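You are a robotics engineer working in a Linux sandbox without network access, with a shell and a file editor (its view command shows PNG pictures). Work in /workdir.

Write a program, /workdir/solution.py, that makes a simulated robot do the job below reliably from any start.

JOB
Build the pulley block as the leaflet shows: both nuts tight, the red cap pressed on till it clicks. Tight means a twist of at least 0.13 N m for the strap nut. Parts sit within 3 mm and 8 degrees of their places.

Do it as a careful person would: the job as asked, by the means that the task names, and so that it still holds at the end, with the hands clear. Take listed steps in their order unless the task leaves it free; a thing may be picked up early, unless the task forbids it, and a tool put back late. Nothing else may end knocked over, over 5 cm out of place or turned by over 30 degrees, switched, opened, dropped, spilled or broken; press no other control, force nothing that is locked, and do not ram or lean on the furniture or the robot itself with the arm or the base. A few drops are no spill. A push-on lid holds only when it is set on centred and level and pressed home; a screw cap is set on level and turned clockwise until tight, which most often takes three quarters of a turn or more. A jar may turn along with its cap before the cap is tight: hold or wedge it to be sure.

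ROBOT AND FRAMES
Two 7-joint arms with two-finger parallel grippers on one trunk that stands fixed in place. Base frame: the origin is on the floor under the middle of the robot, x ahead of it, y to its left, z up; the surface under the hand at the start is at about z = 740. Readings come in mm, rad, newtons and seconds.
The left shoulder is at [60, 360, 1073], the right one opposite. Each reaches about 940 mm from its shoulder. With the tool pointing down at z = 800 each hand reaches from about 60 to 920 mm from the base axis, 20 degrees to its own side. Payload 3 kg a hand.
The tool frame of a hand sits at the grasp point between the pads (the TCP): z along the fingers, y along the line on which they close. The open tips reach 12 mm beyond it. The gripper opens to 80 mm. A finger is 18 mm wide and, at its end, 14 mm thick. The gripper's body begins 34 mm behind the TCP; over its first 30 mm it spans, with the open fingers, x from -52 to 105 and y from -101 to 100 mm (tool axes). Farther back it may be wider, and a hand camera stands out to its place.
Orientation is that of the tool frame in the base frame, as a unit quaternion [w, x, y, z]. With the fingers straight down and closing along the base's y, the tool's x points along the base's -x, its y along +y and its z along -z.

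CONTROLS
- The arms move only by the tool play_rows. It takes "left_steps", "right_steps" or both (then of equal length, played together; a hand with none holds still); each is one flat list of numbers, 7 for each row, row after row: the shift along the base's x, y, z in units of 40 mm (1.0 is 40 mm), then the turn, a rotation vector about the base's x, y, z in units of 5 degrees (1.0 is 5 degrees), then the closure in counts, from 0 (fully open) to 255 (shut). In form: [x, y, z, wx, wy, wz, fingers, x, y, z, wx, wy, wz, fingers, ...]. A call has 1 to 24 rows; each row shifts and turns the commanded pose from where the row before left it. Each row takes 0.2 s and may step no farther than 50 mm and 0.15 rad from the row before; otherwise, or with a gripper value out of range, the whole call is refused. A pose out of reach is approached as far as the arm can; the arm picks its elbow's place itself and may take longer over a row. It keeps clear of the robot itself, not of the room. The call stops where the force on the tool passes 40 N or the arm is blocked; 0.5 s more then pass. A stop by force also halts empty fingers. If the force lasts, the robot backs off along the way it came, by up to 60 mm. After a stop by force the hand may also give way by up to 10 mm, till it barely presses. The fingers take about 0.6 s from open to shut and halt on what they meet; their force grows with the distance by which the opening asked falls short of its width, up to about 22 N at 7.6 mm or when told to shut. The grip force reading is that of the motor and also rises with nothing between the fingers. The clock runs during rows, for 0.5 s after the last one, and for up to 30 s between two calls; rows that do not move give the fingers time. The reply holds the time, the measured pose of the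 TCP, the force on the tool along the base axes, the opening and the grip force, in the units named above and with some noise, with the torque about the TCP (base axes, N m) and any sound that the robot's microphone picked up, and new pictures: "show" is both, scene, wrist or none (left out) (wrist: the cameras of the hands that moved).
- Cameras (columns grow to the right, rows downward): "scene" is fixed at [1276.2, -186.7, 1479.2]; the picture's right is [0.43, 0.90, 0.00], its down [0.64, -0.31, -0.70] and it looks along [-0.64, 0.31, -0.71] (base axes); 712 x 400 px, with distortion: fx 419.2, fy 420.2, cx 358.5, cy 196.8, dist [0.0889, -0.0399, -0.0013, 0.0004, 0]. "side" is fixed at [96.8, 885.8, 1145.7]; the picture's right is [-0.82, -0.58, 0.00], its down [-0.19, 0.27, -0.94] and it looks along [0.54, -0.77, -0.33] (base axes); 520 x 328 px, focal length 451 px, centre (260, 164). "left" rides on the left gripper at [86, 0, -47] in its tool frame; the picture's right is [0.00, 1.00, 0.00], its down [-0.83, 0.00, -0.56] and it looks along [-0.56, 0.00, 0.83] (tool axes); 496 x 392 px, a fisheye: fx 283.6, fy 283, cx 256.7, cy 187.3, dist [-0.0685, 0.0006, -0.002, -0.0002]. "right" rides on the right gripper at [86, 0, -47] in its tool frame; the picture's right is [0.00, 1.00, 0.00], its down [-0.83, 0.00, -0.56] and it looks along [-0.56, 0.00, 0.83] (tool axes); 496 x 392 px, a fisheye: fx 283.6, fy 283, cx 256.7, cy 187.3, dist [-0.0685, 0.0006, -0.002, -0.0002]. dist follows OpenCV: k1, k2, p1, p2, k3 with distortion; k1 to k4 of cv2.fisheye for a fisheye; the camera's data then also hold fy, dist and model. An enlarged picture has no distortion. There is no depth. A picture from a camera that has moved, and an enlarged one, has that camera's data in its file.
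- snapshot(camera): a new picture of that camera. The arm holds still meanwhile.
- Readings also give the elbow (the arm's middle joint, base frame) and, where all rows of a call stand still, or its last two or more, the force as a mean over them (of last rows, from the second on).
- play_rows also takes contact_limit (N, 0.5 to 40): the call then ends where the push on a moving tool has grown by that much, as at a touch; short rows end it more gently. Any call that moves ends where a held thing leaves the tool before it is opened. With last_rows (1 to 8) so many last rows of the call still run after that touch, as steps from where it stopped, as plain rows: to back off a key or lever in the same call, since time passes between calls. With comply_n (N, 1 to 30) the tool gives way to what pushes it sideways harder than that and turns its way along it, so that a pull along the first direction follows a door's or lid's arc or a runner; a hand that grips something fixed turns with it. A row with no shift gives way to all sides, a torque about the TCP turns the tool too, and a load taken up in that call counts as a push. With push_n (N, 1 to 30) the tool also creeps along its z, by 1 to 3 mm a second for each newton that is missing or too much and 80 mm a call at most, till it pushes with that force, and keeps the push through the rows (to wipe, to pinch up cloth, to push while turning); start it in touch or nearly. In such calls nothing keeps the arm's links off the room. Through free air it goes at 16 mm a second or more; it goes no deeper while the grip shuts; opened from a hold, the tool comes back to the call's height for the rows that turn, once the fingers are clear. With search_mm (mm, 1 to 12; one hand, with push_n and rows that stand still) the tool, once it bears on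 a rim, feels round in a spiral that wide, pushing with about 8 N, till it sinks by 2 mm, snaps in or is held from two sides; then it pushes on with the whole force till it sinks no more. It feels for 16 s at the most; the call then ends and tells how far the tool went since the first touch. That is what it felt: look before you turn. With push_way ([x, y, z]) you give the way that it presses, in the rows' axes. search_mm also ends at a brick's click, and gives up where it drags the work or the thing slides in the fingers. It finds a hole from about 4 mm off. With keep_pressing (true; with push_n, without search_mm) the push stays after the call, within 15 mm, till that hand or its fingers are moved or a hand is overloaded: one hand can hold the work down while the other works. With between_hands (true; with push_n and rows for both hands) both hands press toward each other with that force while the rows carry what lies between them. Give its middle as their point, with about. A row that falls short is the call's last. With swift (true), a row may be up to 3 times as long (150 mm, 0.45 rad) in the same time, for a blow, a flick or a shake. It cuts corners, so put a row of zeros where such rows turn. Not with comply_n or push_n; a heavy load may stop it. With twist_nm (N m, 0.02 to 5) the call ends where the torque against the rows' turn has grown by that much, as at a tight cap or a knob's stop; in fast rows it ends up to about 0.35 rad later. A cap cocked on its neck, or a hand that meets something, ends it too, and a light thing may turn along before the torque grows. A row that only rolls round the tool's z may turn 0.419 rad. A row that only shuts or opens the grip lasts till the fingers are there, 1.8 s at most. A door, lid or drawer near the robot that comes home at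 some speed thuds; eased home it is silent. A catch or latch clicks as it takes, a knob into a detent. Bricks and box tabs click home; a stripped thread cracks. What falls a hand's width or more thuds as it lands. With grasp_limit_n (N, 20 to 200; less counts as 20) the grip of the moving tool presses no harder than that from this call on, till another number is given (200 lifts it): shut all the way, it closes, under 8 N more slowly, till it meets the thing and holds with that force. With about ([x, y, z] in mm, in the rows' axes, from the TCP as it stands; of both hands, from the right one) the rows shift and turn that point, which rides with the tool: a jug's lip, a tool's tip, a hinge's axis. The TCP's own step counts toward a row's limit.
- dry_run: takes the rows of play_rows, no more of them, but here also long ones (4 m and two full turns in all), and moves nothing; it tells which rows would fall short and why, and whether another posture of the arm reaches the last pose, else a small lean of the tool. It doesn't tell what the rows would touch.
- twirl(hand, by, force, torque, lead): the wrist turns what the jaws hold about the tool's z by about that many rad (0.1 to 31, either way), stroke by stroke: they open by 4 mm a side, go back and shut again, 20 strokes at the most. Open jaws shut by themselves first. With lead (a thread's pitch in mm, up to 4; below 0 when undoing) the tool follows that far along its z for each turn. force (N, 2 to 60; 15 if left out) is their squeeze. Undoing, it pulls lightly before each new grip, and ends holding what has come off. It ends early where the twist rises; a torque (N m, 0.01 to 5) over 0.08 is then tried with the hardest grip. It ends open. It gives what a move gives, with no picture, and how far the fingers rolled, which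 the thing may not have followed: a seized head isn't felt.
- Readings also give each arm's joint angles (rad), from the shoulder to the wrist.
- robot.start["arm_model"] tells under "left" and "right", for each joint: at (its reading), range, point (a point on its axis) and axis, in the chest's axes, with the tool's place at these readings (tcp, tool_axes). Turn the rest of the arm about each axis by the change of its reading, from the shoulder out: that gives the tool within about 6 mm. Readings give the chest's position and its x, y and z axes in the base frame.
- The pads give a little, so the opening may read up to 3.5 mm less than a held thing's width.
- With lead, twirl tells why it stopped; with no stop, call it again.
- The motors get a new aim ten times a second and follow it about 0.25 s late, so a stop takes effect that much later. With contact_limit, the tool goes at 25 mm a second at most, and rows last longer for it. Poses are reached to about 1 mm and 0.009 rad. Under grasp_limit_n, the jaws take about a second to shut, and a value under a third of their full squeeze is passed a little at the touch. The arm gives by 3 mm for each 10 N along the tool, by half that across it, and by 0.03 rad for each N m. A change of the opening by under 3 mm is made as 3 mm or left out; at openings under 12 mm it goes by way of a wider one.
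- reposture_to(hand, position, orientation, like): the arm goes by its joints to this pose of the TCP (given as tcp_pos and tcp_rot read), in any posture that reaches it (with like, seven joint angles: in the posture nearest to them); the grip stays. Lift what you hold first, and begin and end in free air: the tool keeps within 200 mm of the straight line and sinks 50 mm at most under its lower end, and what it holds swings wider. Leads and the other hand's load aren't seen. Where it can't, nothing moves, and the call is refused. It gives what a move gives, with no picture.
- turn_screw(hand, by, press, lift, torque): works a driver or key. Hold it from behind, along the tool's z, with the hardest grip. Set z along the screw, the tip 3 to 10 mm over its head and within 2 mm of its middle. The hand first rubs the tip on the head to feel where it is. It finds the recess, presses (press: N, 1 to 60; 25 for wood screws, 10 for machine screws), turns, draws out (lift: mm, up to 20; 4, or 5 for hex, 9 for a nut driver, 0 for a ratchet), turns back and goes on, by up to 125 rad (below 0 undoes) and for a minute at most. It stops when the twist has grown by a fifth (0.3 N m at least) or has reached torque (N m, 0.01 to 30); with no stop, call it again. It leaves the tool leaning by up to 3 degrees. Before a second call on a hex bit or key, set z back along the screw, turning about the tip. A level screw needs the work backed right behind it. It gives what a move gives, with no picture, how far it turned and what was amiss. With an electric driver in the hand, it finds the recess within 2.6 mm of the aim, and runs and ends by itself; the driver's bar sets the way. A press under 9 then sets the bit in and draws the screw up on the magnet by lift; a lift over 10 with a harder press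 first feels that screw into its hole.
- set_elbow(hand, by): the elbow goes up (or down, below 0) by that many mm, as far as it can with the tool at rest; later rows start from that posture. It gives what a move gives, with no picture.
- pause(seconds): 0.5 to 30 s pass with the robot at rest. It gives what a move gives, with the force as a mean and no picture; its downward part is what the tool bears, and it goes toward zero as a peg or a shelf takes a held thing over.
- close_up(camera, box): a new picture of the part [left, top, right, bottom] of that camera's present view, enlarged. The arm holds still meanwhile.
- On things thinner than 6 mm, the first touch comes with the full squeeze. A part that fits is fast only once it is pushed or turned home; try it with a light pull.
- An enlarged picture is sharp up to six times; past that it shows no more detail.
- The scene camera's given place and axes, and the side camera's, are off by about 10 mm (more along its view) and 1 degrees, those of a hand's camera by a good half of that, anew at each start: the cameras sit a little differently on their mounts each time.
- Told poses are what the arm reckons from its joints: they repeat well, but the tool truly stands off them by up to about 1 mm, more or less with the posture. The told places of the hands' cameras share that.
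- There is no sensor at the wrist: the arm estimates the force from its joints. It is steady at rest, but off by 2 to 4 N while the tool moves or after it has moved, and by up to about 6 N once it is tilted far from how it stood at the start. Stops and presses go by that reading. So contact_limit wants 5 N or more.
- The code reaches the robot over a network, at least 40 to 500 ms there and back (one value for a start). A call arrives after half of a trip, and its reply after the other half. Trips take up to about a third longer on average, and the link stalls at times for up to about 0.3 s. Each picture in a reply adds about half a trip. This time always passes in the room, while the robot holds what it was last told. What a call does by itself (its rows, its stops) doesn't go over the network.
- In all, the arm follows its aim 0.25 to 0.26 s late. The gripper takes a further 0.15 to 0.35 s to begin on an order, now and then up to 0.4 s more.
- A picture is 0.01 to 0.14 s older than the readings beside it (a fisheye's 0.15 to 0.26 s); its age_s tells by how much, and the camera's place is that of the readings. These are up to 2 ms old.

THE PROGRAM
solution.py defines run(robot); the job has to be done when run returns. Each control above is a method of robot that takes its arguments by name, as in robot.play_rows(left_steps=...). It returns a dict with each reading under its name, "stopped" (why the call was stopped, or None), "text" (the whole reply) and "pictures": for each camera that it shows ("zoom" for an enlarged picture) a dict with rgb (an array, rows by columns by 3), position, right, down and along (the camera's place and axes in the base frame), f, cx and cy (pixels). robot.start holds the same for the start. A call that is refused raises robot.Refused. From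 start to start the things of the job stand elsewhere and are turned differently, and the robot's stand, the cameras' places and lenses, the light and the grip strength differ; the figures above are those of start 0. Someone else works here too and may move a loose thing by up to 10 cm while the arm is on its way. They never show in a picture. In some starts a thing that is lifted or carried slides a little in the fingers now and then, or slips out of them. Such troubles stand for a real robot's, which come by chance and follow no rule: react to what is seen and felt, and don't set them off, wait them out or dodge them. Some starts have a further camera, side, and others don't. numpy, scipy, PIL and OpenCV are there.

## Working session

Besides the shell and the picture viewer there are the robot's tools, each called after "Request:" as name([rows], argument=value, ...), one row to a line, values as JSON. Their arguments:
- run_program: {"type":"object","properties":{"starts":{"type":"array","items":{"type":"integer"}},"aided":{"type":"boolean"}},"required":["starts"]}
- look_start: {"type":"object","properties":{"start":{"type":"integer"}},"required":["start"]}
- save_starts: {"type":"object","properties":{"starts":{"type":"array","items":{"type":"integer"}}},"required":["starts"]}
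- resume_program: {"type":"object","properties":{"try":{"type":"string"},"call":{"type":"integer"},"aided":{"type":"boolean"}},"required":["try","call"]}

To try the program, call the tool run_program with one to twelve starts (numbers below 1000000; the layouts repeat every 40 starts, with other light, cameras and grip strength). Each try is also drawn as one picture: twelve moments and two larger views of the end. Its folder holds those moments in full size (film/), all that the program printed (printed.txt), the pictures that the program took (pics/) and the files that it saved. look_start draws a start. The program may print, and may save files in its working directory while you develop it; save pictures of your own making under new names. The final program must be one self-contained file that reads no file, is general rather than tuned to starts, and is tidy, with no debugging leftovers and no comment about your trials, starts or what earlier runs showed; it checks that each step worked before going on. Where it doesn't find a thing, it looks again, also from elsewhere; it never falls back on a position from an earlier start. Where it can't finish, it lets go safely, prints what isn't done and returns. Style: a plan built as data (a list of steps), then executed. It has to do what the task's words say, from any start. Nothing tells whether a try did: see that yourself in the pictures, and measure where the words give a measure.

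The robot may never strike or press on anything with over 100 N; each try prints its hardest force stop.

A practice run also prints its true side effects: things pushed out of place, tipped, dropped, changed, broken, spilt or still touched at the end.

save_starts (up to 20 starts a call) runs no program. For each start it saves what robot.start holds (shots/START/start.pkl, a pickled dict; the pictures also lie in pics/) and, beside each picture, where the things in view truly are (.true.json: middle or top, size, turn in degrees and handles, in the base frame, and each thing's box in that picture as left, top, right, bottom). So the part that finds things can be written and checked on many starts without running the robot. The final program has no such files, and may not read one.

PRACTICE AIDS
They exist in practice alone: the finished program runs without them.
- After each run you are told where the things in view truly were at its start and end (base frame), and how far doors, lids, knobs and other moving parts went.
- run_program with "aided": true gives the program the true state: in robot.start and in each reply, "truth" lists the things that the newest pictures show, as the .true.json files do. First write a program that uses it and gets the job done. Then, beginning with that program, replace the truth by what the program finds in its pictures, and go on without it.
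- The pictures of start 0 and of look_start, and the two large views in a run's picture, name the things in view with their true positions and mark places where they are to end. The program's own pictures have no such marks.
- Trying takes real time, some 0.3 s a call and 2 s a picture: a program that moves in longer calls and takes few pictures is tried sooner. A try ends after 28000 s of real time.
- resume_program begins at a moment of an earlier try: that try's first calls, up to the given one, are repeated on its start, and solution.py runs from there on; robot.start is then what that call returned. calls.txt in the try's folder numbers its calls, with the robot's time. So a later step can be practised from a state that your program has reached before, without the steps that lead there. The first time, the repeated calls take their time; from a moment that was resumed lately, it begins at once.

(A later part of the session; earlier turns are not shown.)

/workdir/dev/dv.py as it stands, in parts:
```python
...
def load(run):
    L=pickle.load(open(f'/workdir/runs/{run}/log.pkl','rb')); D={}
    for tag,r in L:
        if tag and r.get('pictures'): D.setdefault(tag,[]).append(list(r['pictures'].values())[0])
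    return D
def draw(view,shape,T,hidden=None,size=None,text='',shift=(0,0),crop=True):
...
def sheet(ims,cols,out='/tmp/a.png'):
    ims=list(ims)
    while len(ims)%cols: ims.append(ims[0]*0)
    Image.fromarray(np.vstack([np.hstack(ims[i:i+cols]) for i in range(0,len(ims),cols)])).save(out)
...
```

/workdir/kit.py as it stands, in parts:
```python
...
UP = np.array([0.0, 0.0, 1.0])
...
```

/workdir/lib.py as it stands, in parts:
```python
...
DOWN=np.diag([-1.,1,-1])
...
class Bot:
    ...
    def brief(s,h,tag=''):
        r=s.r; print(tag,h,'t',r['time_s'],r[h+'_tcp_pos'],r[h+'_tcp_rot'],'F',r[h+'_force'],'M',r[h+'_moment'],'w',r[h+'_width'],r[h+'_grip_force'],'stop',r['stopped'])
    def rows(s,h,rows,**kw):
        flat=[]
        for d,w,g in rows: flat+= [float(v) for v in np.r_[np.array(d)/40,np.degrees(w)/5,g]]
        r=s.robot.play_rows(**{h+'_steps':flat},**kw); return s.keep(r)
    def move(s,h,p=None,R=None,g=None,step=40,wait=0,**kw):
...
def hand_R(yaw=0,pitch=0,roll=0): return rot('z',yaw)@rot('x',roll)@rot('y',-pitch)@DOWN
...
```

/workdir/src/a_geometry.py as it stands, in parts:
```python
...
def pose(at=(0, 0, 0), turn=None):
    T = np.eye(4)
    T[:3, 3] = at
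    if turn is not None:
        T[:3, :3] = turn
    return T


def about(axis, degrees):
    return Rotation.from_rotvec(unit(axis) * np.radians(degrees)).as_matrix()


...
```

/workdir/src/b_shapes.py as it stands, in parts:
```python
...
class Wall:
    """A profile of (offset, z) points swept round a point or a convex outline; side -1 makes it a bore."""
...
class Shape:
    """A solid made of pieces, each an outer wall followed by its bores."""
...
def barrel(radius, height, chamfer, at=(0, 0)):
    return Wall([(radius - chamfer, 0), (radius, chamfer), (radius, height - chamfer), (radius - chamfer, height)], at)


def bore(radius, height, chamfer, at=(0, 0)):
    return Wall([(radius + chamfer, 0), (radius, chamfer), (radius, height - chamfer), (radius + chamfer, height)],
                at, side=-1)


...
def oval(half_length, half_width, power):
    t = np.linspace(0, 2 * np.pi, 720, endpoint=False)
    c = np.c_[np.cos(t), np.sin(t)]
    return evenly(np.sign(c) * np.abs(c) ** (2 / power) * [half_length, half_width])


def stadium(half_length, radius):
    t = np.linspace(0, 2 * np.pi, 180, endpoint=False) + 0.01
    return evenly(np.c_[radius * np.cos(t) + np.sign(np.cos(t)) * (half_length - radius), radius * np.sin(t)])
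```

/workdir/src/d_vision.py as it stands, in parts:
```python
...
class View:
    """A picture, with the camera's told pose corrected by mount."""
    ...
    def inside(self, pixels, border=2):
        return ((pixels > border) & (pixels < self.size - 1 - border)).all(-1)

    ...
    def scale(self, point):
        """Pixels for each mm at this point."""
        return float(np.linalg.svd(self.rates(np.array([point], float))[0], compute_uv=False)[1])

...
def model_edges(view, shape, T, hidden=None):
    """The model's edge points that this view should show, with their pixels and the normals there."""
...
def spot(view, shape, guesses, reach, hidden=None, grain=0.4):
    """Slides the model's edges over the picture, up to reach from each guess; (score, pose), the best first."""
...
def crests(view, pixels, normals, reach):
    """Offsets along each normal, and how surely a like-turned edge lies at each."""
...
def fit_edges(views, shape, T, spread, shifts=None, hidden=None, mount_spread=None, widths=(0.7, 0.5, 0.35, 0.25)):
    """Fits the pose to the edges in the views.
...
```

View /tmp/a.png

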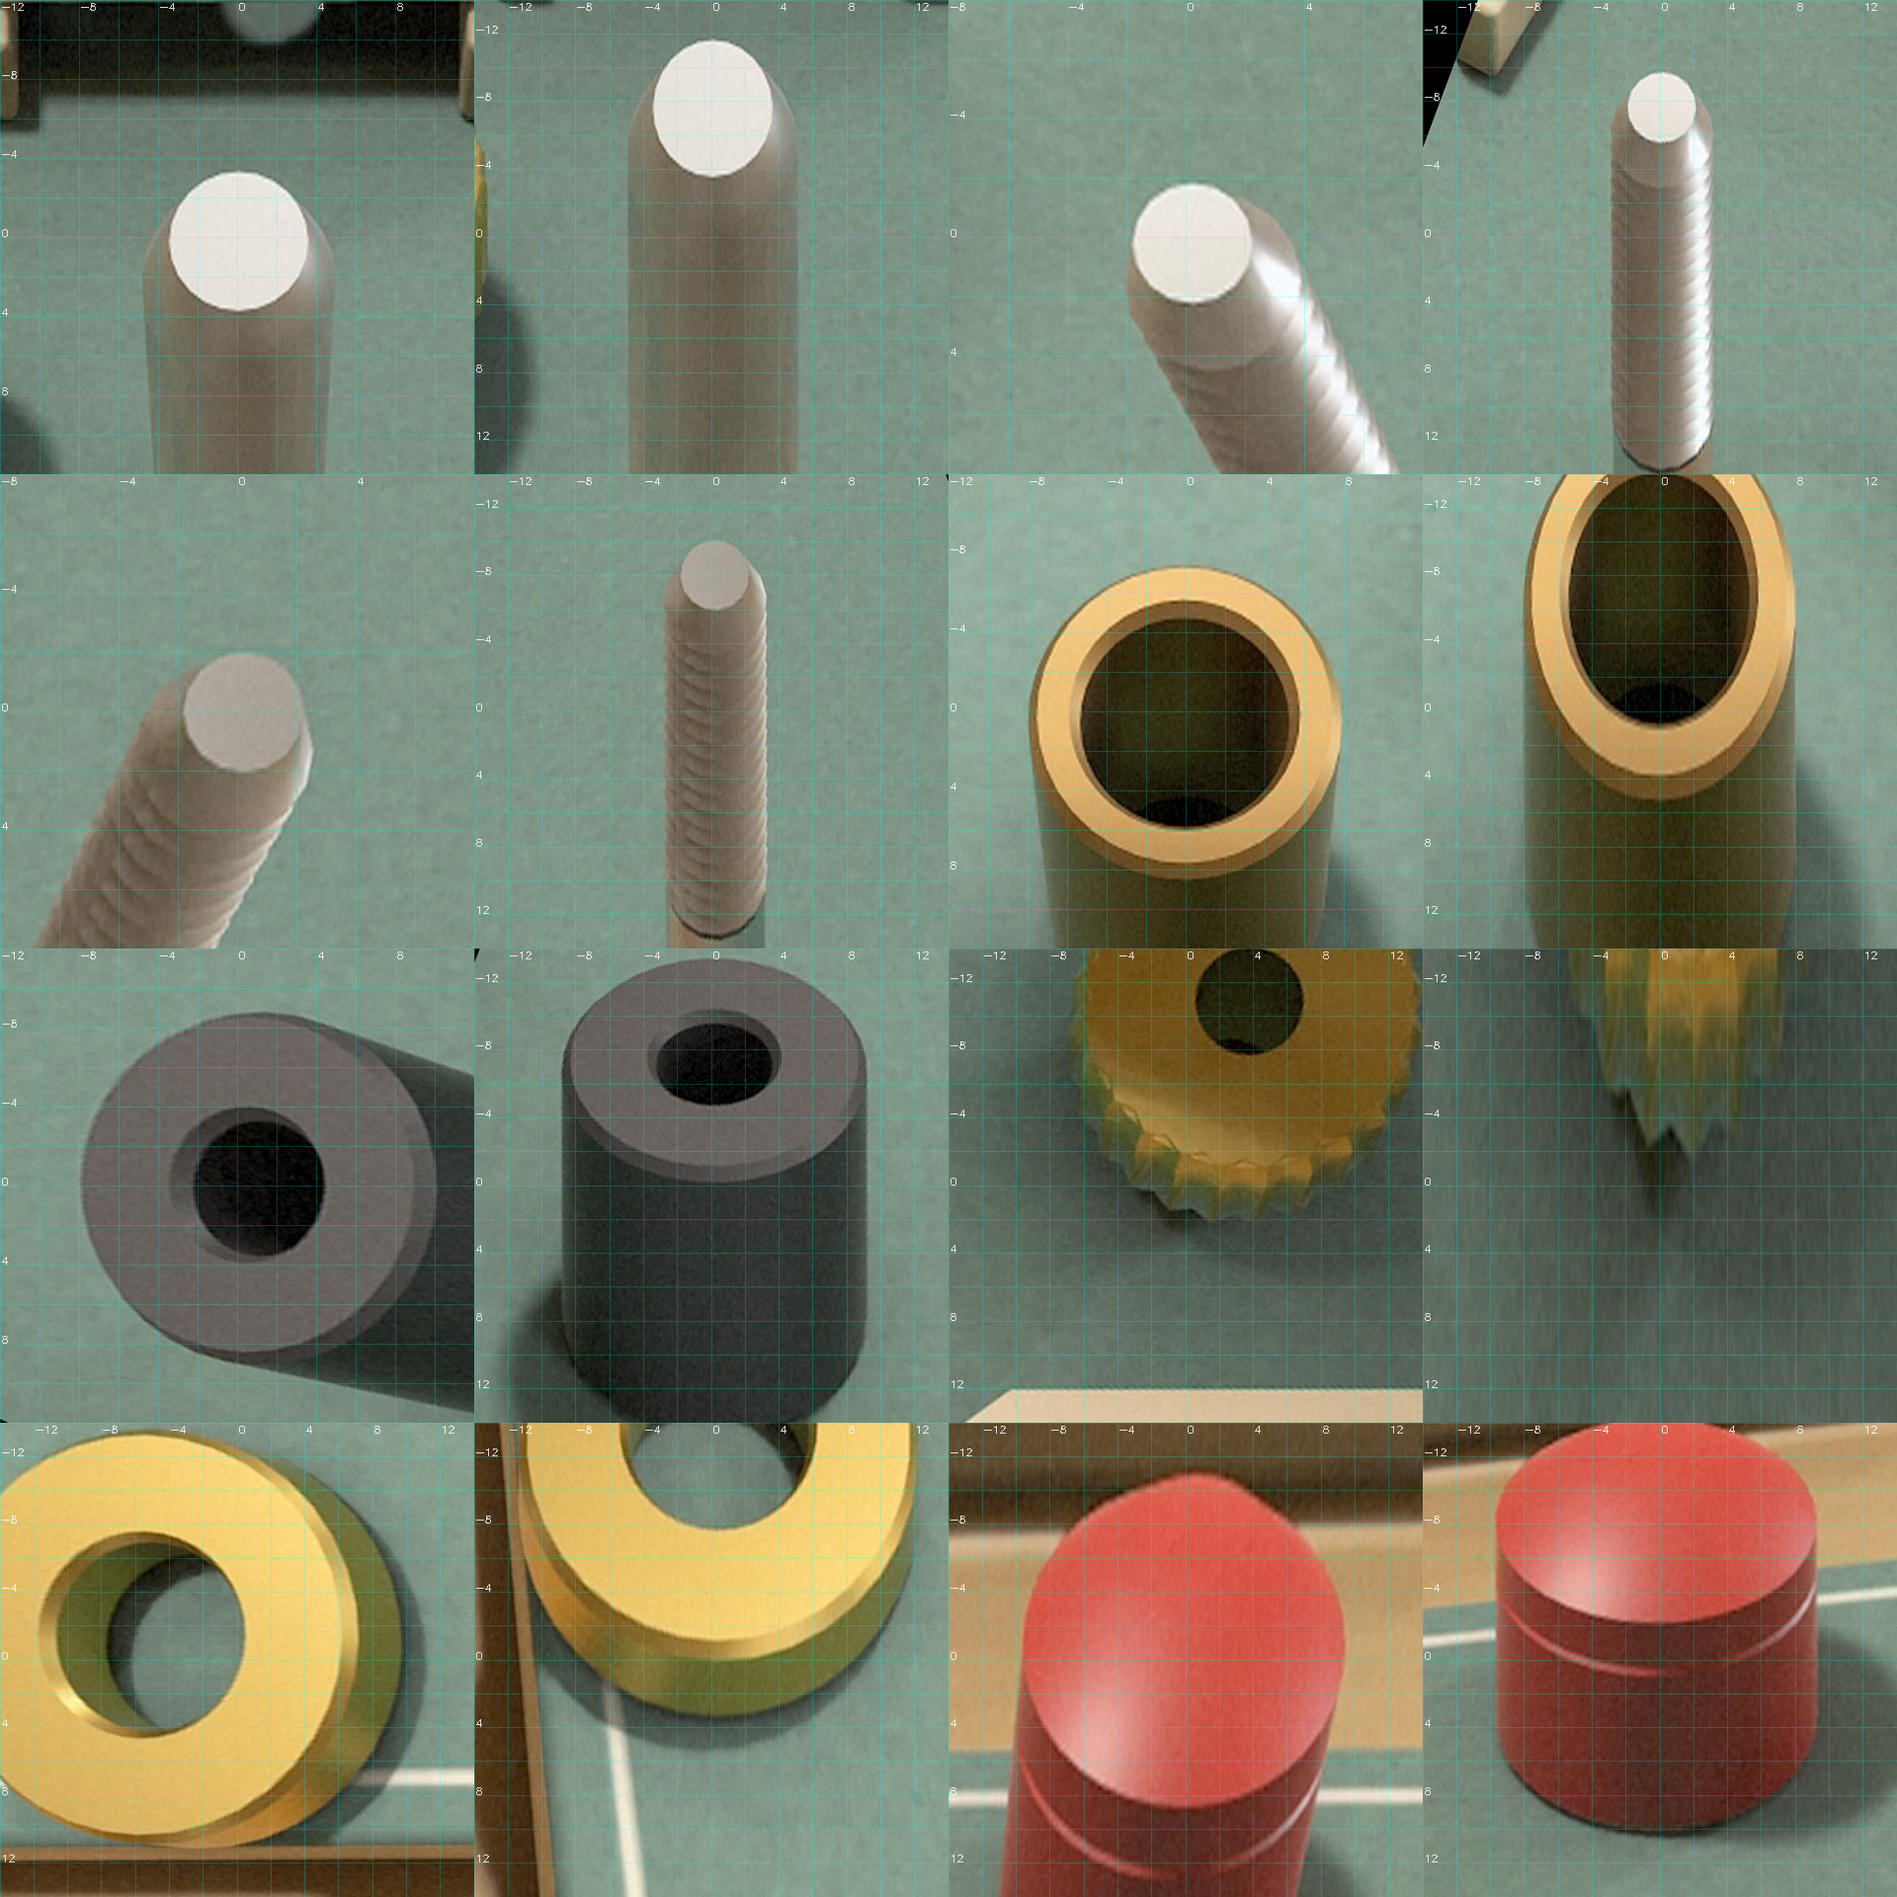

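```bash
cd /workdir; cat > dev/shapefit.py <<'EOF'
import sys
from dv import *
D=load('008_start0'); M=pickle.load(open('/tmp/M.pkl','rb'))
def ring(R,r,x,z):
    t=np.linspace(-np.pi/2,np.pi/2,7)
    return [Wall(np.c_[R+r*np.cos(t),z+r*np.sin(t)],(x,0),creases=False),Wall(np.c_[R-r*np.cos(t),z+r*np.sin(t)],(x,0),side=-1,creases=False)]
def rect(a,b): return oval(a,b,20)
def eye(R,c,b,x,RR,r,w,t,h=15): return Shape([barrel(R,h,c),bore(b,h,.5)],ring(RR,r,x,h/2),[Wall([(0,h/2-t),(0,h/2+t)],((R+x-RR)/2-1,0),rect((x-RR-R)/2+1,w))])
MOD={
'bush':('left',(626.1,260.7,750),0,lambda R,h,c,b,d:Shape([barrel(R,h,c),bore(b,h,d)]),[8,14,.5,5.4,.5]),
'spacer':('left',(616.9,342.3,749.5),0,lambda R,h,c,b,d:Shape([barrel(R,h,c),bore(b,h,d)]),[9,15,.5,3.4,.5]),
'washer':('right',(566,147,749),0,lambda R,h,c,b,d:Shape([barrel(R,h,c),bore(b,h,d)]),[12,4,.5,5.4,.5]),
'cal_left':('left',(735.5,376.3,749),0,lambda R,t,g,b,d:Shape([Wall([(R,0),(R,t),(g,7),(R,14-t),(R,14)]),bore(b,14,d)]),[28,1.3,23,8.5,1.]),
'nut':('left',(772,133,749),0,lambda R,h,k,r,b:Shape([Wall([(r,0),(r,k),(R,k+.01),(R,h)]),Wall([(b,0),(b,h)],side=-1)]),[10.5,16,6,7.5,3.1]),
'cap':('right',(860,-71.4,749),0,lambda R,h,d,g:Shape([Wall([(R,0),(R,g-.5),(R-.5,g),(R,g+.3),(R,h),(0.1,h+d)])]),[9.5,12,2,9]),
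'cal_right':('right',(609.5,-167,757),90,lambda a,b,p,c,r0,r1,d:Shape([Wall([(-c,0),(0,c),(0,7-c),(-c,7)],outline=oval(a,b,p)),bore(r0,7,d),bore(r1,7,d,(44,0)),bore(r1,7,d,(-44,0))]),[63,29.5,2.6,.8,5.5,3.6,.6]),
'strap':('left',(825,100,757),90,lambda a,b,c,r0,r1,d:Shape([Wall([(-c,0),(0,c),(0,4-c),(-c,4)],outline=stadium(a,b)),bore(r0,4,d),bore(r1,4,d,(44,0)),bore(r1,4,d,(-44,0))]),[55,11,.4,5.5,3.6,.4]),
'big':('right',(623,68,749.5),192,eye,[9,.5,3.4,33,15.5,3.5,4.5,3.]),
'small':('right',(636,130.5,750),186,eye,[9,.5,3.4,28,8.5,2.7,4.5,3.]),
}
def fine(v,S,T):
    F=fit_edges([v],S,T,[.7,.7,.7,.7,.7,.7],widths=(.25,))
    _,px,n=model_edges(v,S,F.pose); k=v.inside(px); sc=v.scale(T[:3,3]); sg=max(.7,.07*sc)
    o,s=crests(v,px[k],n[k],int(3*sg)+2)
    return (s*np.exp(-.5*(o/sg)**2)).max(1).mean(),F.pose
ims=[]
for tag in sys.argv[1:]:
    h,c,yaw,mk,p=MOD[tag]; p=np.array(p,float)
    vs=[View(q,M[h]) for q in D[tag]]
    if len(vs)>4: vs=[vs[i] for i in (0,3,4,7)]
    S=mk(*p); T=pose(c,about(UP,yaw)@about((0,1,0),{'big':6,'small':11}.get(tag,0)))
    s=[spot(v,S,[T],7)[0] for v in vs]
    F=fit_edges(vs,S,T,[5,5,2,1,1,4],[x[2] for x in s]); Ts=[fit_edges([v],S,F.pose,[1,1,1,1,1,1])  .pose for v in vs]
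    def sc(p):
        S=mk(*p); r=[fine(v,S,T) for v,T in zip(vs,Ts)]; return np.mean([a for a,_ in r]),[b for _,b in r]
    best,Ts=sc(p)
    for st in (.6,.3,.15):
        for i in range(len(p)):
            for sg in (1,-1):
                while True:
                    q=p.copy(); q[i]+=sg*st*(.15 if tag=='cal_right' and i==2 else 1)
                    if q[i]<.15: break
                    b,T2=sc(q)
                    if b>best+.002: best,p,Ts=b,q,T2
                    else: break
    print(tag,p,round(best,2),np.mean([T[:3,3] for T in Ts],0),flush=True)
    ims+=[draw(v,mk(*p),T,size=480,text=tag) for v,T in list(zip(vs,Ts))[:3:2]]
sheet(ims,4,'/tmp/%s.png'%sys.argv[1])
EOF
export OMP_NUM_THREADS=1; (./py dev/shapefit.py bush spacer washer cal_left nut cap & ./py dev/shapefit.py big small cal_right strap; wait)
```

```text
bush [ 8.   14.45  0.5   5.4   0.5 ] 0.66 [626.41 260.68 749.07]
spacer [ 9.   15.45  0.5   3.4   0.5 ] 0.72 [617.15 342.52 748.7 ]
washer [12.   4.   0.5  5.4  0.5] 0.72 [565.47 144.75 749.29]
big [ 9.    0.5   3.4  33.   13.85  3.2   4.5   2.4 ] 0.44 [623.76  69.64 749.21]
cal_left [28.6   2.05 24.2   8.5   1.  ] 0.69 [737.13 376.68 746.05]
nut [10.5  16.45  6.    7.65  3.4 ] 0.4 [776.12 133.88 748.47]
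cap [ 9.5  12.3   2.    9.45] 0.54 [862.09 -71.28 747.86]
small [ 9.    0.5   3.4  26.65  8.5   2.85  4.5   2.4 ] 0.51 [635.23 130.73 752.05]
cal_right [62.1  29.2   2.56  0.2   5.5   3.6   0.15] 0.62 [ 609.24 -167.1   757.02]
strap [55.   11.6   0.25  5.5   3.45  0.25] 0.65 [825.61  99.96 756.31]
```

View /tmp/bush.png

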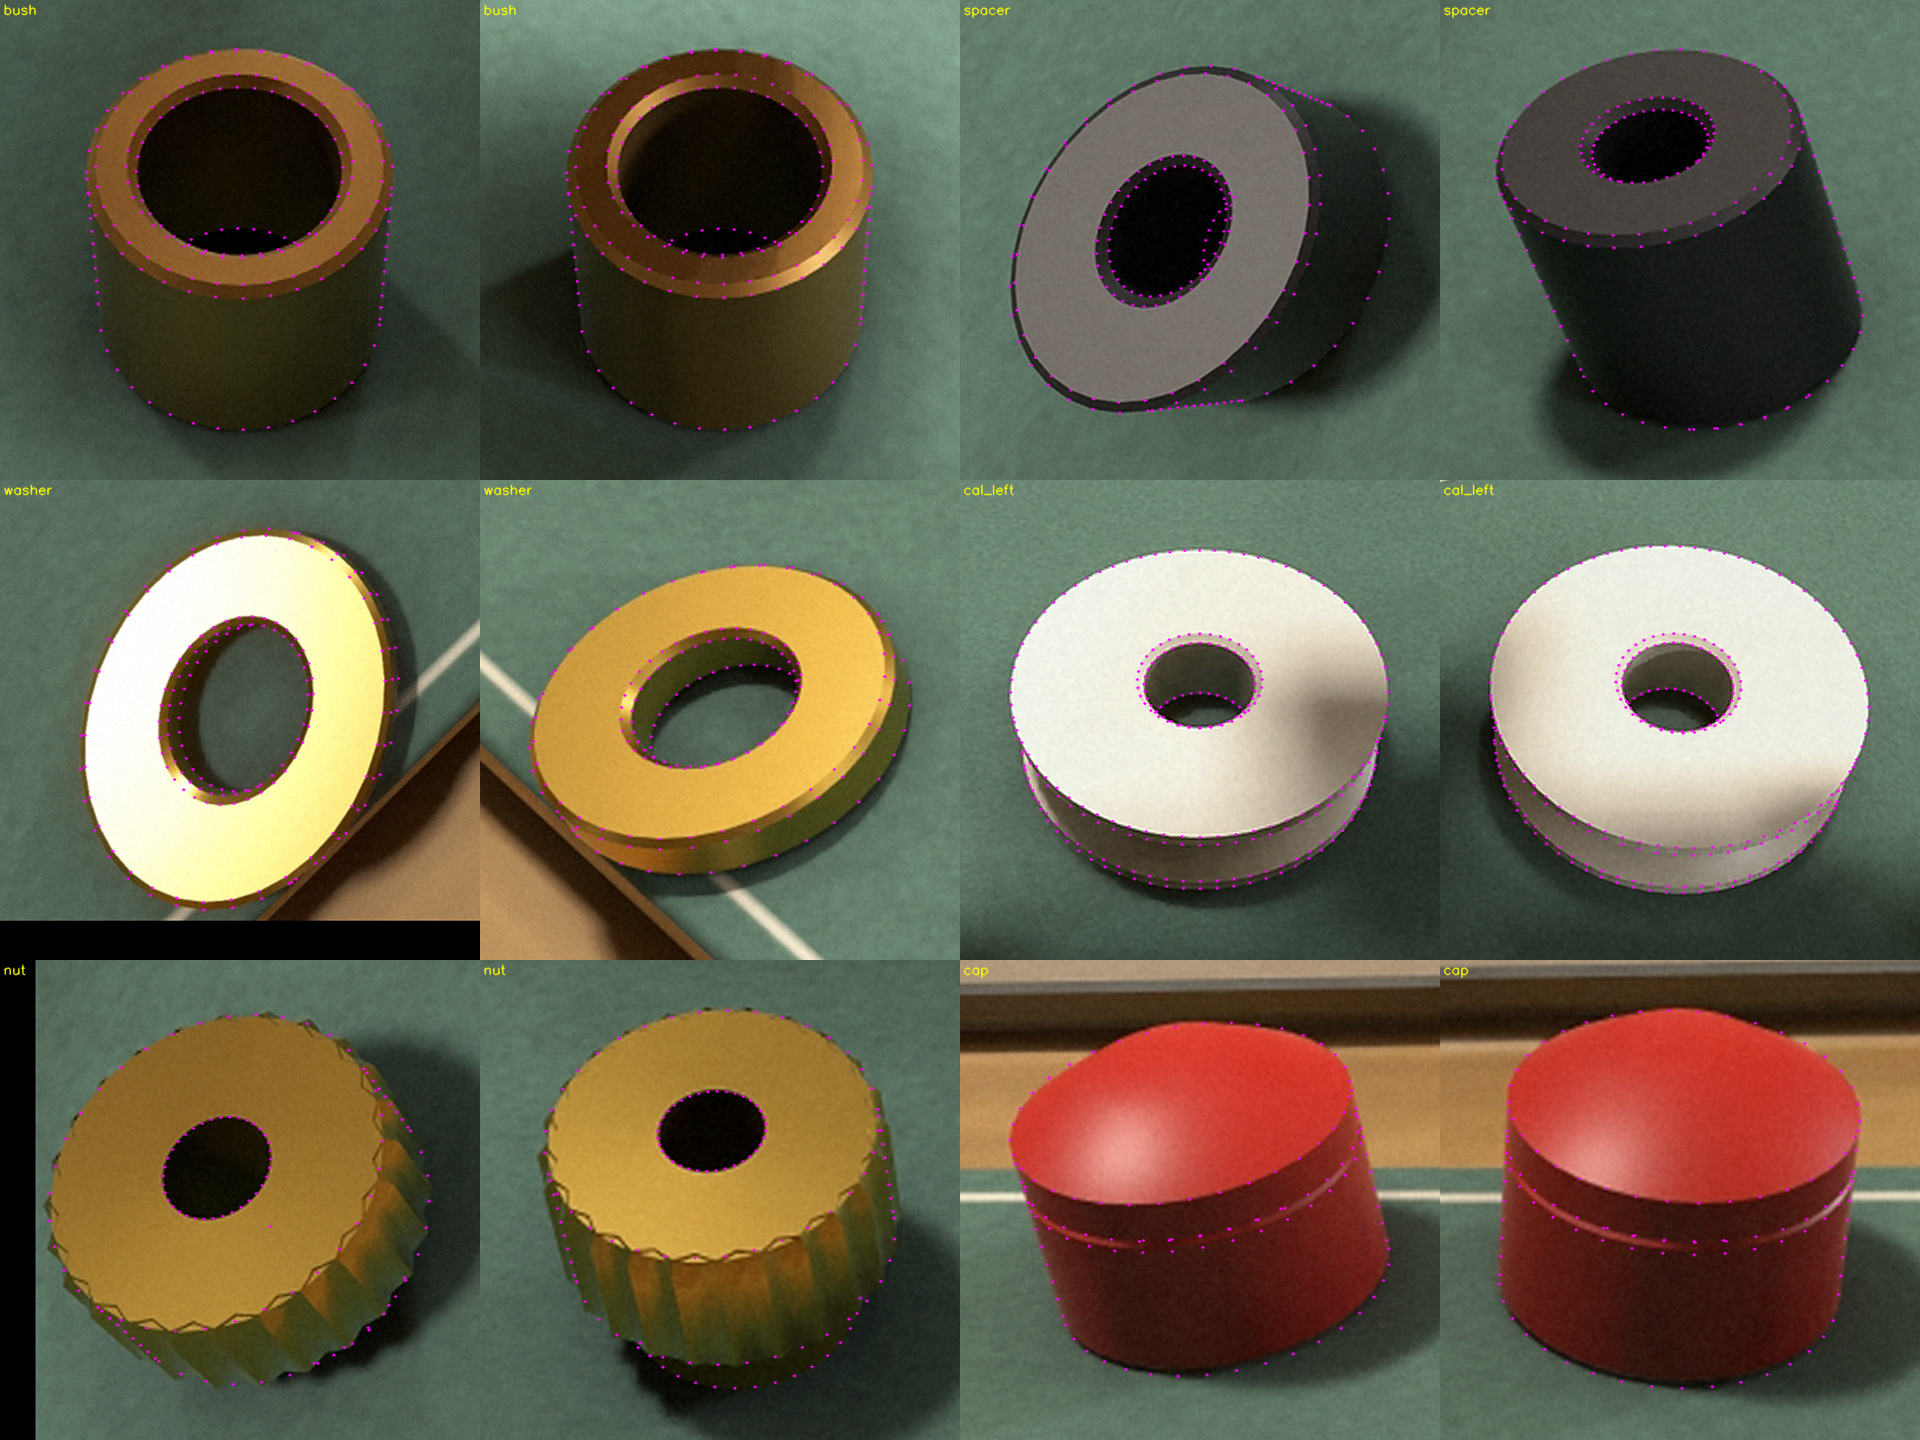

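View /tmp/big.png

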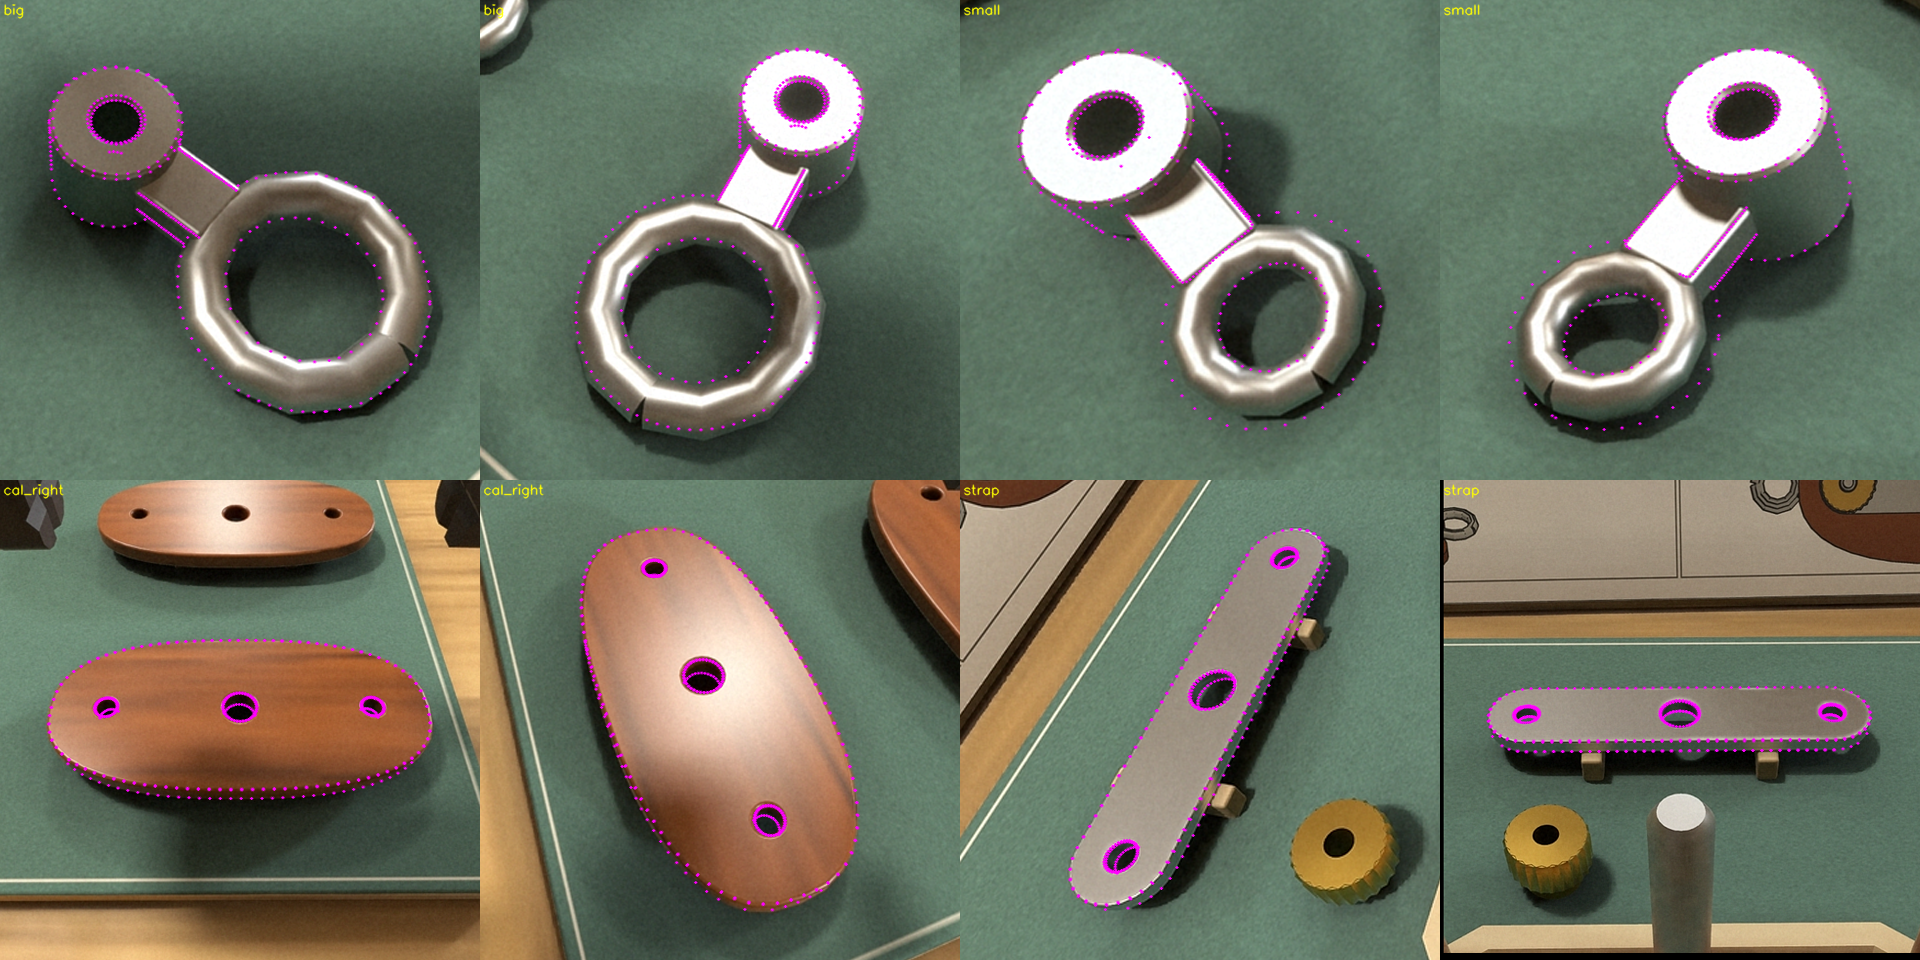

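```bash
cd /workdir; cat > solution.py <<'EOF'
import sys; sys.path.insert(0,'/workdir')
from lib import *
def run(robot):
    b=Bot(robot); h='left'; Z=np.zeros(3)
    b.move('right',[500,-350,950],DOWN)
    T=np.array([680,230,850.])
    for i in range(4):
        b.move(h,T,DOWN,wait=1); b.brief(h,'goto')
    for i in range(3):
        b.rows(h,[(Z,Z,0)]); b.brief(h,'still')
    for i in range(5):
        b.rows(h,[(np.array([.3,.3,.3]),Z,0)]); b.brief(h,'+.3')
    for i in range(3):
        b.rows(h,[(np.array([-.5,-.5,-.5]),Z,0)]); b.brief(h,'-.5')
    for i in range(3):
        b.rows(h,[(Z,np.radians([.3,.3,.3]),0)]); b.brief(h,'rot')
    b.move(h,[680,260,775],DOWN,g=255,wait=3); b.brief(h,'above')
    r=b.rows(h,[(np.array([0,0,-2.]),Z,255)]*12,contact_limit=5); b.brief(h,'touch'); print(r['text'])
    r=b.rows(h,[(Z,Z,255)]*3); b.brief(h,'still')
    b.rows(h,[(np.array([0,0,-1.]),Z,255),(Z,Z,255),(Z,Z,255)]); b.brief(h,'-1')
    b.rows(h,[(np.array([0,0,-1.]),Z,255),(Z,Z,255),(Z,Z,255)]); b.brief(h,'-1')
    for i in range(5):
        b.rows(h,[(np.array([0,0,1.]),Z,255),(Z,Z,255),(Z,Z,255)]); b.brief(h,'+1')
    b.rows(h,[(np.array([0,0,4.]),Z,255),(Z,Z,255),(Z,Z,255)]); b.brief(h,'+4')
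    r=b.rows(h,[(np.array([0,0,-.6]),Z,255)]*20,contact_limit=5); b.brief(h,'touch')
    b.rows(h,[(np.array([0,0,20.]),Z,255),(Z,Z,255),(Z,Z,255)]); b.brief(h,'+20')
    for g in (200,180,128,60): b.rows(h,[(Z,Z,g)]); b.brief(h,'g%d'%g)
    for P,R in (([880,100,760],hand_R(-17,30)),([900,75,752],hand_R(161,-45)),([860,200,760],hand_R(0,0))):
        p0,R0=b.pose(h); w=Rot.from_matrix(R@R0.T).as_rotvec()
        r=robot.dry_run(left_steps=[float(v) for v in np.r_[(np.array(P)-p0)/40,np.degrees(w)/5,0]]); print(r)
EOF
```

```text
(no output)
```

Request:
run_program(starts=[0])

```text
start 0: the program ran to its end; ended at 50 s after 39 calls; force stops 0; side effects: none; picture: runs/009_start0/film.png
truly, at the start (base frame, mm): bronze bush middle [556.0, 257.0, 756.0], turned 112.0 degrees; white sheave middle [597.0, 464.0, 753.0], turned -74.0 degrees; black spacer middle [617.0, 342.0, 756.0], turned -172.0 degrees; black spacer middle [611.0, 391.0, 756.0], turned 176.0 degrees; teak cheek middle [610.0, -168.0, 760.0], turned -90.0 degrees; bronze bush middle [850.0, 266.0, 756.0], turned 56.0 degrees; white sheave middle [749.0, 485.0, 747.0], turned -83.0 degrees; small becket eye middle [622.0, 129.0, 755.0], turned -174.0 degrees; large head eye middle [602.0, 64.0, 755.0], turned -168.0 degrees; teak cheek middle [715.0, -168.0, 760.0], turned -90.0 degrees; bronze bush middle [626.0, 260.0, 756.0], turned -99.0 degrees; white sheave middle [735.0, 376.0, 756.0], turned -105.0 degrees; black spacer middle [698.0, 475.0, 748.0], turned -3.0 degrees; black spacer middle [775.0, 303.0, 756.0], turned 47.0 degrees; teak cheek middle [820.0, -168.0, 760.0], turned -90.0 degrees; steel strap middle [825.0, 100.0, 759.0], turned -90.0 degrees
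truly, at the end (base frame, mm): bronze bush middle [556.0, 257.0, 756.0], turned 112.0 degrees; white sheave middle [597.0, 464.0, 753.0], turned -74.0 degrees; black spacer middle [617.0, 342.0, 756.0], turned -172.0 degrees; black spacer middle [611.0, 391.0, 756.0], turned 176.0 degrees; teak cheek middle [610.0, -168.0, 760.0], turned -90.0 degrees; bronze bush middle [850.0, 266.0, 756.0], turned 56.0 degrees; white sheave middle [749.0, 485.0, 747.0], turned -83.0 degrees; small becket eye middle [622.0, 129.0, 755.0], turned -174.0 degrees; large head eye middle [602.0, 64.0, 755.0], turned -168.0 degrees; teak cheek middle [715.0, -168.0, 760.0], turned -90.0 degrees; bronze bush middle [626.0, 260.0, 756.0], turned -99.0 degrees; white sheave middle [735.0, 376.0, 756.0], turned -105.0 degrees; black spacer middle [698.0, 475.0, 748.0], turned -3.0 degrees; black spacer middle [775.0, 303.0, 756.0], turned 47.0 degrees; teak cheek middle [820.0, -168.0, 760.0], turned -90.0 degrees; steel strap middle [825.0, 100.0, 759.0], turned -90.0 degrees
 [679.6, 259.2, 761.3] [0.0, -0.002, 1.0, 0.001] F [-0.1, -1.4, 1.7] M [0.21, -0.05, 0.01] w 0.0 17.6 stop None
+1 left t 34.3 [679.7, 259.2, 762.2] [0.0, -0.002, 1.0, 0.001] F [0.2, -1.6, 0.5] M [0.2, 0.02, 0.04] w 0.0 17.4 stop None
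+1 left t 35.7 [679.7, 259.2, 763.3] [0.0, -0.002, 1.0, 0.001] F [0.3, -1.6, 0.1] M [0.19, 0.0, 0.07] w 0.0 17.7 stop None
+1 left t 37.0 [679.6, 259.4, 764.3] [0.0, -0.002, 1.0, 0.001] F [0.1, -1.2, -0.2] M [0.12, -0.02, 0.14] w 0.0 17.0 stop None
+4 left t 38.4 [680.1, 259.3, 767.9] [0.0, -0.002, 1.0, 0.001] F [-0.1, -1.6, -0.9] M [0.24, 0.0, -0.05] w 0.0 17.2 stop None
touch left t 42.4 [679.9, 259.5, 761.0] [0.0, -0.002, 1.0, 0.0] F [0.0, -1.9, 0.5] M [0.12, -0.15, -0.05] w 0.0 17.7 stop stopped in row 16 (left hand): the force on the tool changed by as much as was asked; the commanded pose now lies on the row's line, as far along as the tool got
+20 left t 43.8 [680.4, 259.5, 781.1] [0.0, -0.002, 1.0, 0.0] F [-1.4, -1.4, 0.2] M [0.14, -0.04, 0.14] w 0.0 17.1 stop None
g200 left t 44.9 [680.4, 259.5, 781.0] [0.0, -0.002, 1.0, 0.001] F [-1.4, -1.4, 0.1] M [0.15, -0.05, 0.12] w 17.0 0.0 stop None
g180 left t 46.2 [680.4, 259.5, 781.0] [0.0, -0.002, 1.0, 0.001] F [-1.4, -1.4, 0.2] M [0.15, -0.04, 0.12] w 24.0 0.2 stop None
g128 left t 47.4 [680.4, 259.5, 781.0] [0.0, -0.002, 1.0, 0.001] F [-1.4, -1.4, 0.1] M [0.15, -0.04, 0.14] w 40.0 0.0 stop None
g60 left t 48.8 [680.4, 259.5, 781.0] [0.0, -0.002, 1.0, 0.001] F [-1.4, -1.4, 0.1] M [0.17, -0.04, 0.12] w 61.0 0.0 stop None
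{'stopped': None, 'text': 'every row is in reach', 'every row is in reach': '', 'pictures': {}}
{'stopped': None, 'text': 'left hand would fall short: row 1 (row 1: joint 7 at its end (1 is at the shoulder); short by 23.0 mm and 0.244 rad; another posture of the arm reaches the last pose)', 'left hand would fall short': 'row 1 (row 1: joint 7 at its end (1 is at the shoulder); short by 23.0 mm and 0.244 rad; another posture of the arm reaches the last pose)', 'pictures': {}}
{'stopped': None, 'text': 'left hand would fall short: row 1 (row 1: the arm is stretched; short by 17.0 mm and 0.0 rad; no clear posture reaches the last pose from here; it does with the tool turned by [0.0, -0.524, 0.0] rad about the base axes)', 'left hand would fall short': 'row 1 (row 1: the arm is stretched; short by 17.0 mm and 0.0 rad; no clear posture reaches the last pose from here; it does with the tool turned by [0.0, -0.524, 0.0] rad about the base axes)', 'pictures': {}}
```

```bash
cd /workdir; cat $(ls -d runs/* | tail -1)/printed.txt | cut -c1-900
```

```text
goto left t 4.3 [679.4, 229.5, 849.5] [0.001, -0.001, 1.0, -0.001] F [0.0, -2.3, 0.6] M [0.36, -0.02, 0.08] w 80.1 0.2 stop None
goto left t 5.5 [680.9, 230.4, 850.3] [-0.002, 0.002, 1.0, 0.0] F [-0.4, -2.6, 0.3] M [0.34, -0.1, 0.05] w 80.1 0.0 stop None
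goto left t 6.7 [679.6, 229.9, 850.4] [-0.002, 0.002, 1.0, 0.0] F [-0.2, -2.6, 0.1] M [0.47, -0.07, -0.01] w 80.1 0.1 stop None
goto left t 7.8 [679.7, 230.2, 850.1] [0.004, -0.003, 1.0, 0.003] F [-0.3, -3.0, -0.6] M [0.34, -0.04, 0.08] w 80.1 0.0 stop None
still left t 8.8 [679.6, 230.2, 850.2] [0.004, -0.003, 1.0, 0.002] F [-0.3, -3.0, -0.5] M [0.36, -0.03, 0.07] w 80.1 0.0 stop None
still left t 9.8 [679.6, 230.2, 850.2] [0.004, -0.003, 1.0, 0.002] F [-0.2, -2.9, -0.6] M [0.35, -0.03, 0.09] w 80.1 0.1 stop None
still left t 10.8 [679.6, 230.2, 850.2] [0.004, -0.003, 1.0, 0.002] F [-0.3, -2.9, -0.6] M [0.35, -0.05, 0.1] w 80.1 0.1 stop None
+.3 left t 11.8 [679.6, 230.2, 850.2] [0.004, -0.003, 1.0, 0.002] F [-0.3, -2.9, -0.5] M [0.33, -0.04, 0.08] w 80.1 0.0 stop None
+.3 left t 12.8 [681.0, 230.7, 850.1] [0.004, -0.003, 1.0, 0.002] F [-0.6, -3.0, -0.4] M [0.42, -0.07, 0.0] w 80.1 0.1 stop None
+.3 left t 13.8 [680.9, 230.8, 851.1] [0.004, -0.003, 1.0, 0.002] F [-0.6, -3.1, -0.7] M [0.27, -0.07, 0.07] w 80.1 0.0 stop None
+.3 left t 14.8 [680.9, 230.8, 851.1] [0.004, -0.003, 1.0, 0.002] F [-0.6, -3.1, -0.7] M [0.28, -0.07, 0.09] w 80.1 0.1 stop None
+.3 left t 15.8 [681.3, 231.7, 851.0] [0.004, -0.003, 1.0, 0.002] F [-0.5, -3.3, -0.1] M [0.27, -0.03, 0.09] w 80.1 0.0 stop None
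-.5 left t 16.8 [681.1, 230.7, 851.3] [0.004, -0.003, 1.0, 0.003] F [-0.3, -3.1, -0.2] M [0.39, -0.03, 0.06] w 80.1 0.0 stop None
-.5 left t 17.8 [680.8, 230.7, 850.3] [0.004, -0.003, 1.0, 0.003] F [-0.3, -2.8, 0.1] M [0.45, -0.06, 0.09] w 80.1 0.1 stop None
-.5 left t 18.8 [679.4, 230.3, 850.3] [0.004, -0.003, 1.0, 0.003] F [-0.4, -2.1, -0.4] M [0.31, -0.01, 0.02] w 80.1 0.1 stop None
rot left t 19.7 [679.7, 230.3, 850.4] [0.0, -0.003, 1.0, 0.004] F [0.0, -2.0, -0.2] M [0.34, 0.0, 0.02] w 80.1 0.1 stop None
rot left t 20.7 [679.6, 230.2, 850.3] [-0.003, -0.007, 1.0, 0.006] F [0.5, -1.7, -0.2] M [0.34, 0.03, 0.03] w 80.1 0.0 stop None
rot left t 21.6 [679.7, 230.7, 850.2] [-0.004, -0.01, 1.0, 0.01] F [0.3, -1.8, 0.2] M [0.25, 0.06, -0.09] w 80.1 0.1 stop None
above left t 23.6 [679.8, 259.2, 774.3] [0.0, -0.002, 1.0, 0.001] F [-0.1, -1.4, 0.6] M [0.29, 0.02, 0.11] w 0.0 17.5 stop None
touch left t 26.1 [679.7, 259.2, 761.3] [0.0, -0.002, 1.0, 0.0] F [-0.1, -1.5, 1.5] M [0.23, -0.04, 0.0] w 0.0 17.4 stop stopped in row 9 (left hand): the force on the tool changed by as much as was asked; the commanded pose now lies on the row's line, as far along as the tool got
time_s: 26.1
left_tcp_pos: [679.7, 259.2, 761.3]
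left_tcp_rot: [0.0, -0.002, 1.0, 0.0]
left_force: [-0.1, -1.5, 1.5]
left_moment: [0.23, -0.04, 0.0]
left_width: 0.0
left_grip_force: 17.4
left_joint angles: [0.117, 0.726, 0.045, 1.874, -0.059, 0.541, 0.202]
left_elbow: [328.9, 325.1, 1255.0]
right_tcp_pos: [499.7, -350.5, 950.1]
right_tcp_rot: [0.0, -0.001, 1.0, 0.0]
right_force: [0.4, 1.0, 2.4]
right_moment: [-0.05, -0.01, -0.1]
right_width: 80.1
right_grip_force: 0.1
right_joint angles: [0.157, -0.131, -0.136, 2.569, -0.028, 0.703, 0.04]
right_elbow: [101.0, -365.0, 1397.0]
left joints allow a turn about the tool's z of: [4.363, -2.443]
chest position: [0.1, -0.0, 1073.0]
chest axes: [[1.0, 0.0, 0.0], [0.0, 1.0, 0.0], [0.0, 0.0, 1.0]]
stopped in row 9 (left hand): the force on the tool changed by as much as was asked; the commanded pose now lies on the row's line, as far along as the tool got
still left t 27.5 [679.7, 259.1, 761.3] [0.0, -0.002, 1.0, 0.001] F [-0.3, -1.4, 1.4] M [0.23, -0.05, 0.0] w 0.0 17.4 stop None
-1 left t 28.8 [679.7, 259.2, 761.3] [0.001, -0.002, 1.0, 0.0] F [-0.8, -1.2, 3.9] M [0.21, -0.04, -0.01] w 0.0 17.4 stop None
-1 left t 30.2 [679.7, 259.2, 761.3] [0.001, -0.002, 1.0, 0.0] F [-1.9, -0.9, 5.9] M [0.16, -0.03, 0.0] w 0.0 17.9 stop None
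+1 left t 31.6 [679.7, 259.2, 761.3] [0.001, -0.002, 1.0, 0.0] F [-0.9, -1.1, 4.0] M [0.19, -0.04, -0.01] w 0.0 16.6 stop None
+1 left t 33.0 [679.6, 259.2, 761.3] [0.0, -0.002, 1.0, 0.001] F [-0.1, -1.4, 1.7] M [0.21, -0.05, 0.01] w 0.0 17.6 stop None
+1 left t 34.3 [679.7, 259.2, 762.2] [0.0, -0.002, 1.0, 0.001] F [0.2, -1.6, 0.5] M [0.2, 0.02, 0.04] w 0.0 17.4 stop None
+1 left t 35.7 [679.7, 259.2, 763.3] [0.0, -0.002, 1.0, 0.001] F [0.3, -1.6, 0.1] M [0.19, 0.0, 0.07] w 0.0 17.7 stop None
+1 left t 37.0 [679.6, 259.4, 764.3] [0.0, -0.002, 1.0, 0.001] F [0.1, -1.2, -0.2] M [0.12, -0.02, 0.14] w 0.0 17.0 stop None
+4 left t 38.4 [680.1, 259.3, 767.9] [0.0, -0.002, 1.0, 0.001] F [-0.1, -1.6, -0.9] M [0.24, 0.0, -0.05] w 0.0 17.2 stop None
touch left t 42.4 [679.9, 259.5, 761.0] [0.0, -0.002, 1.0, 0.0] F [0.0, -1.9, 0.5] M [0.12, -0.15, -0.05] w 0.0 17.7 stop stopped in row 16 (left hand): the force on the tool changed by as much as was asked; the commanded pose now lies on the row's line, as far along as the tool got
+20 left t 43.8 [680.4, 259.5, 781.1] [0.0, -0.002, 1.0, 0.0] F [-1.4, -1.4, 0.2] M [0.14, -0.04, 0.14] w 0.0 17.1 stop None
g200 left t 44.9 [680.4, 259.5, 781.0] [0.0, -0.002, 1.0, 0.001] F [-1.4, -1.4, 0.1] M [0.15, -0.05, 0.12] w 17.0 0.0 stop None
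g180 left t 46.2 [680.4, 259.5, 781.0] [0.0, -0.002, 1.0, 0.001] F [-1.4, -1.4, 0.2] M [0.15, -0.04, 0.12] w 24.0 0.2 stop None
g128 left t 47.4 [680.4, 259.5, 781.0] [0.0, -0.002, 1.0, 0.001] F [-1.4, -1.4, 0.1] M [0.15, -0.04, 0.14] w 40.0 0.0 stop None
g60 left t 48.8 [680.4, 259.5, 781.0] [0.0, -0.002, 1.0, 0.001] F [-1.4, -1.4, 0.1] M [0.17, -0.04, 0.12] w 61.0 0.0 stop None
{'stopped': None, 'text': 'every row is in reach', 'every row is in reach': '', 'pictures': {}}
{'stopped': None, 'text': 'left hand would fall short: row 1 (row 1: joint 7 at its end (1 is at the shoulder); short by 23.0 mm and 0.244 rad; another posture of the arm reaches the last pose)', 'left hand would fall short': 'row 1 (row 1: joint 7 at its end (1 is at the shoulder); short by 23.0 mm and 0.244 rad; another posture of the arm reaches the last pose)', 'pictures': {}}
{'stopped': None, 'text': 'left hand would fall short: row 1 (row 1: the arm is stretched; short by 17.0 mm and 0.0 rad; no clear posture reaches the last pose from here; it does with the tool turned by [0.0, -0.524, 0.0] rad about the base axes)', 'left hand would fall short': 'row 1 (row 1: the arm is stretched; short by 17.0 mm and 0.0 rad; no clear posture reaches the last pose from here; it does with the tool turned by [0.0, -0.524, 0.0] rad about the base axes)', 'pictures': {}}
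```

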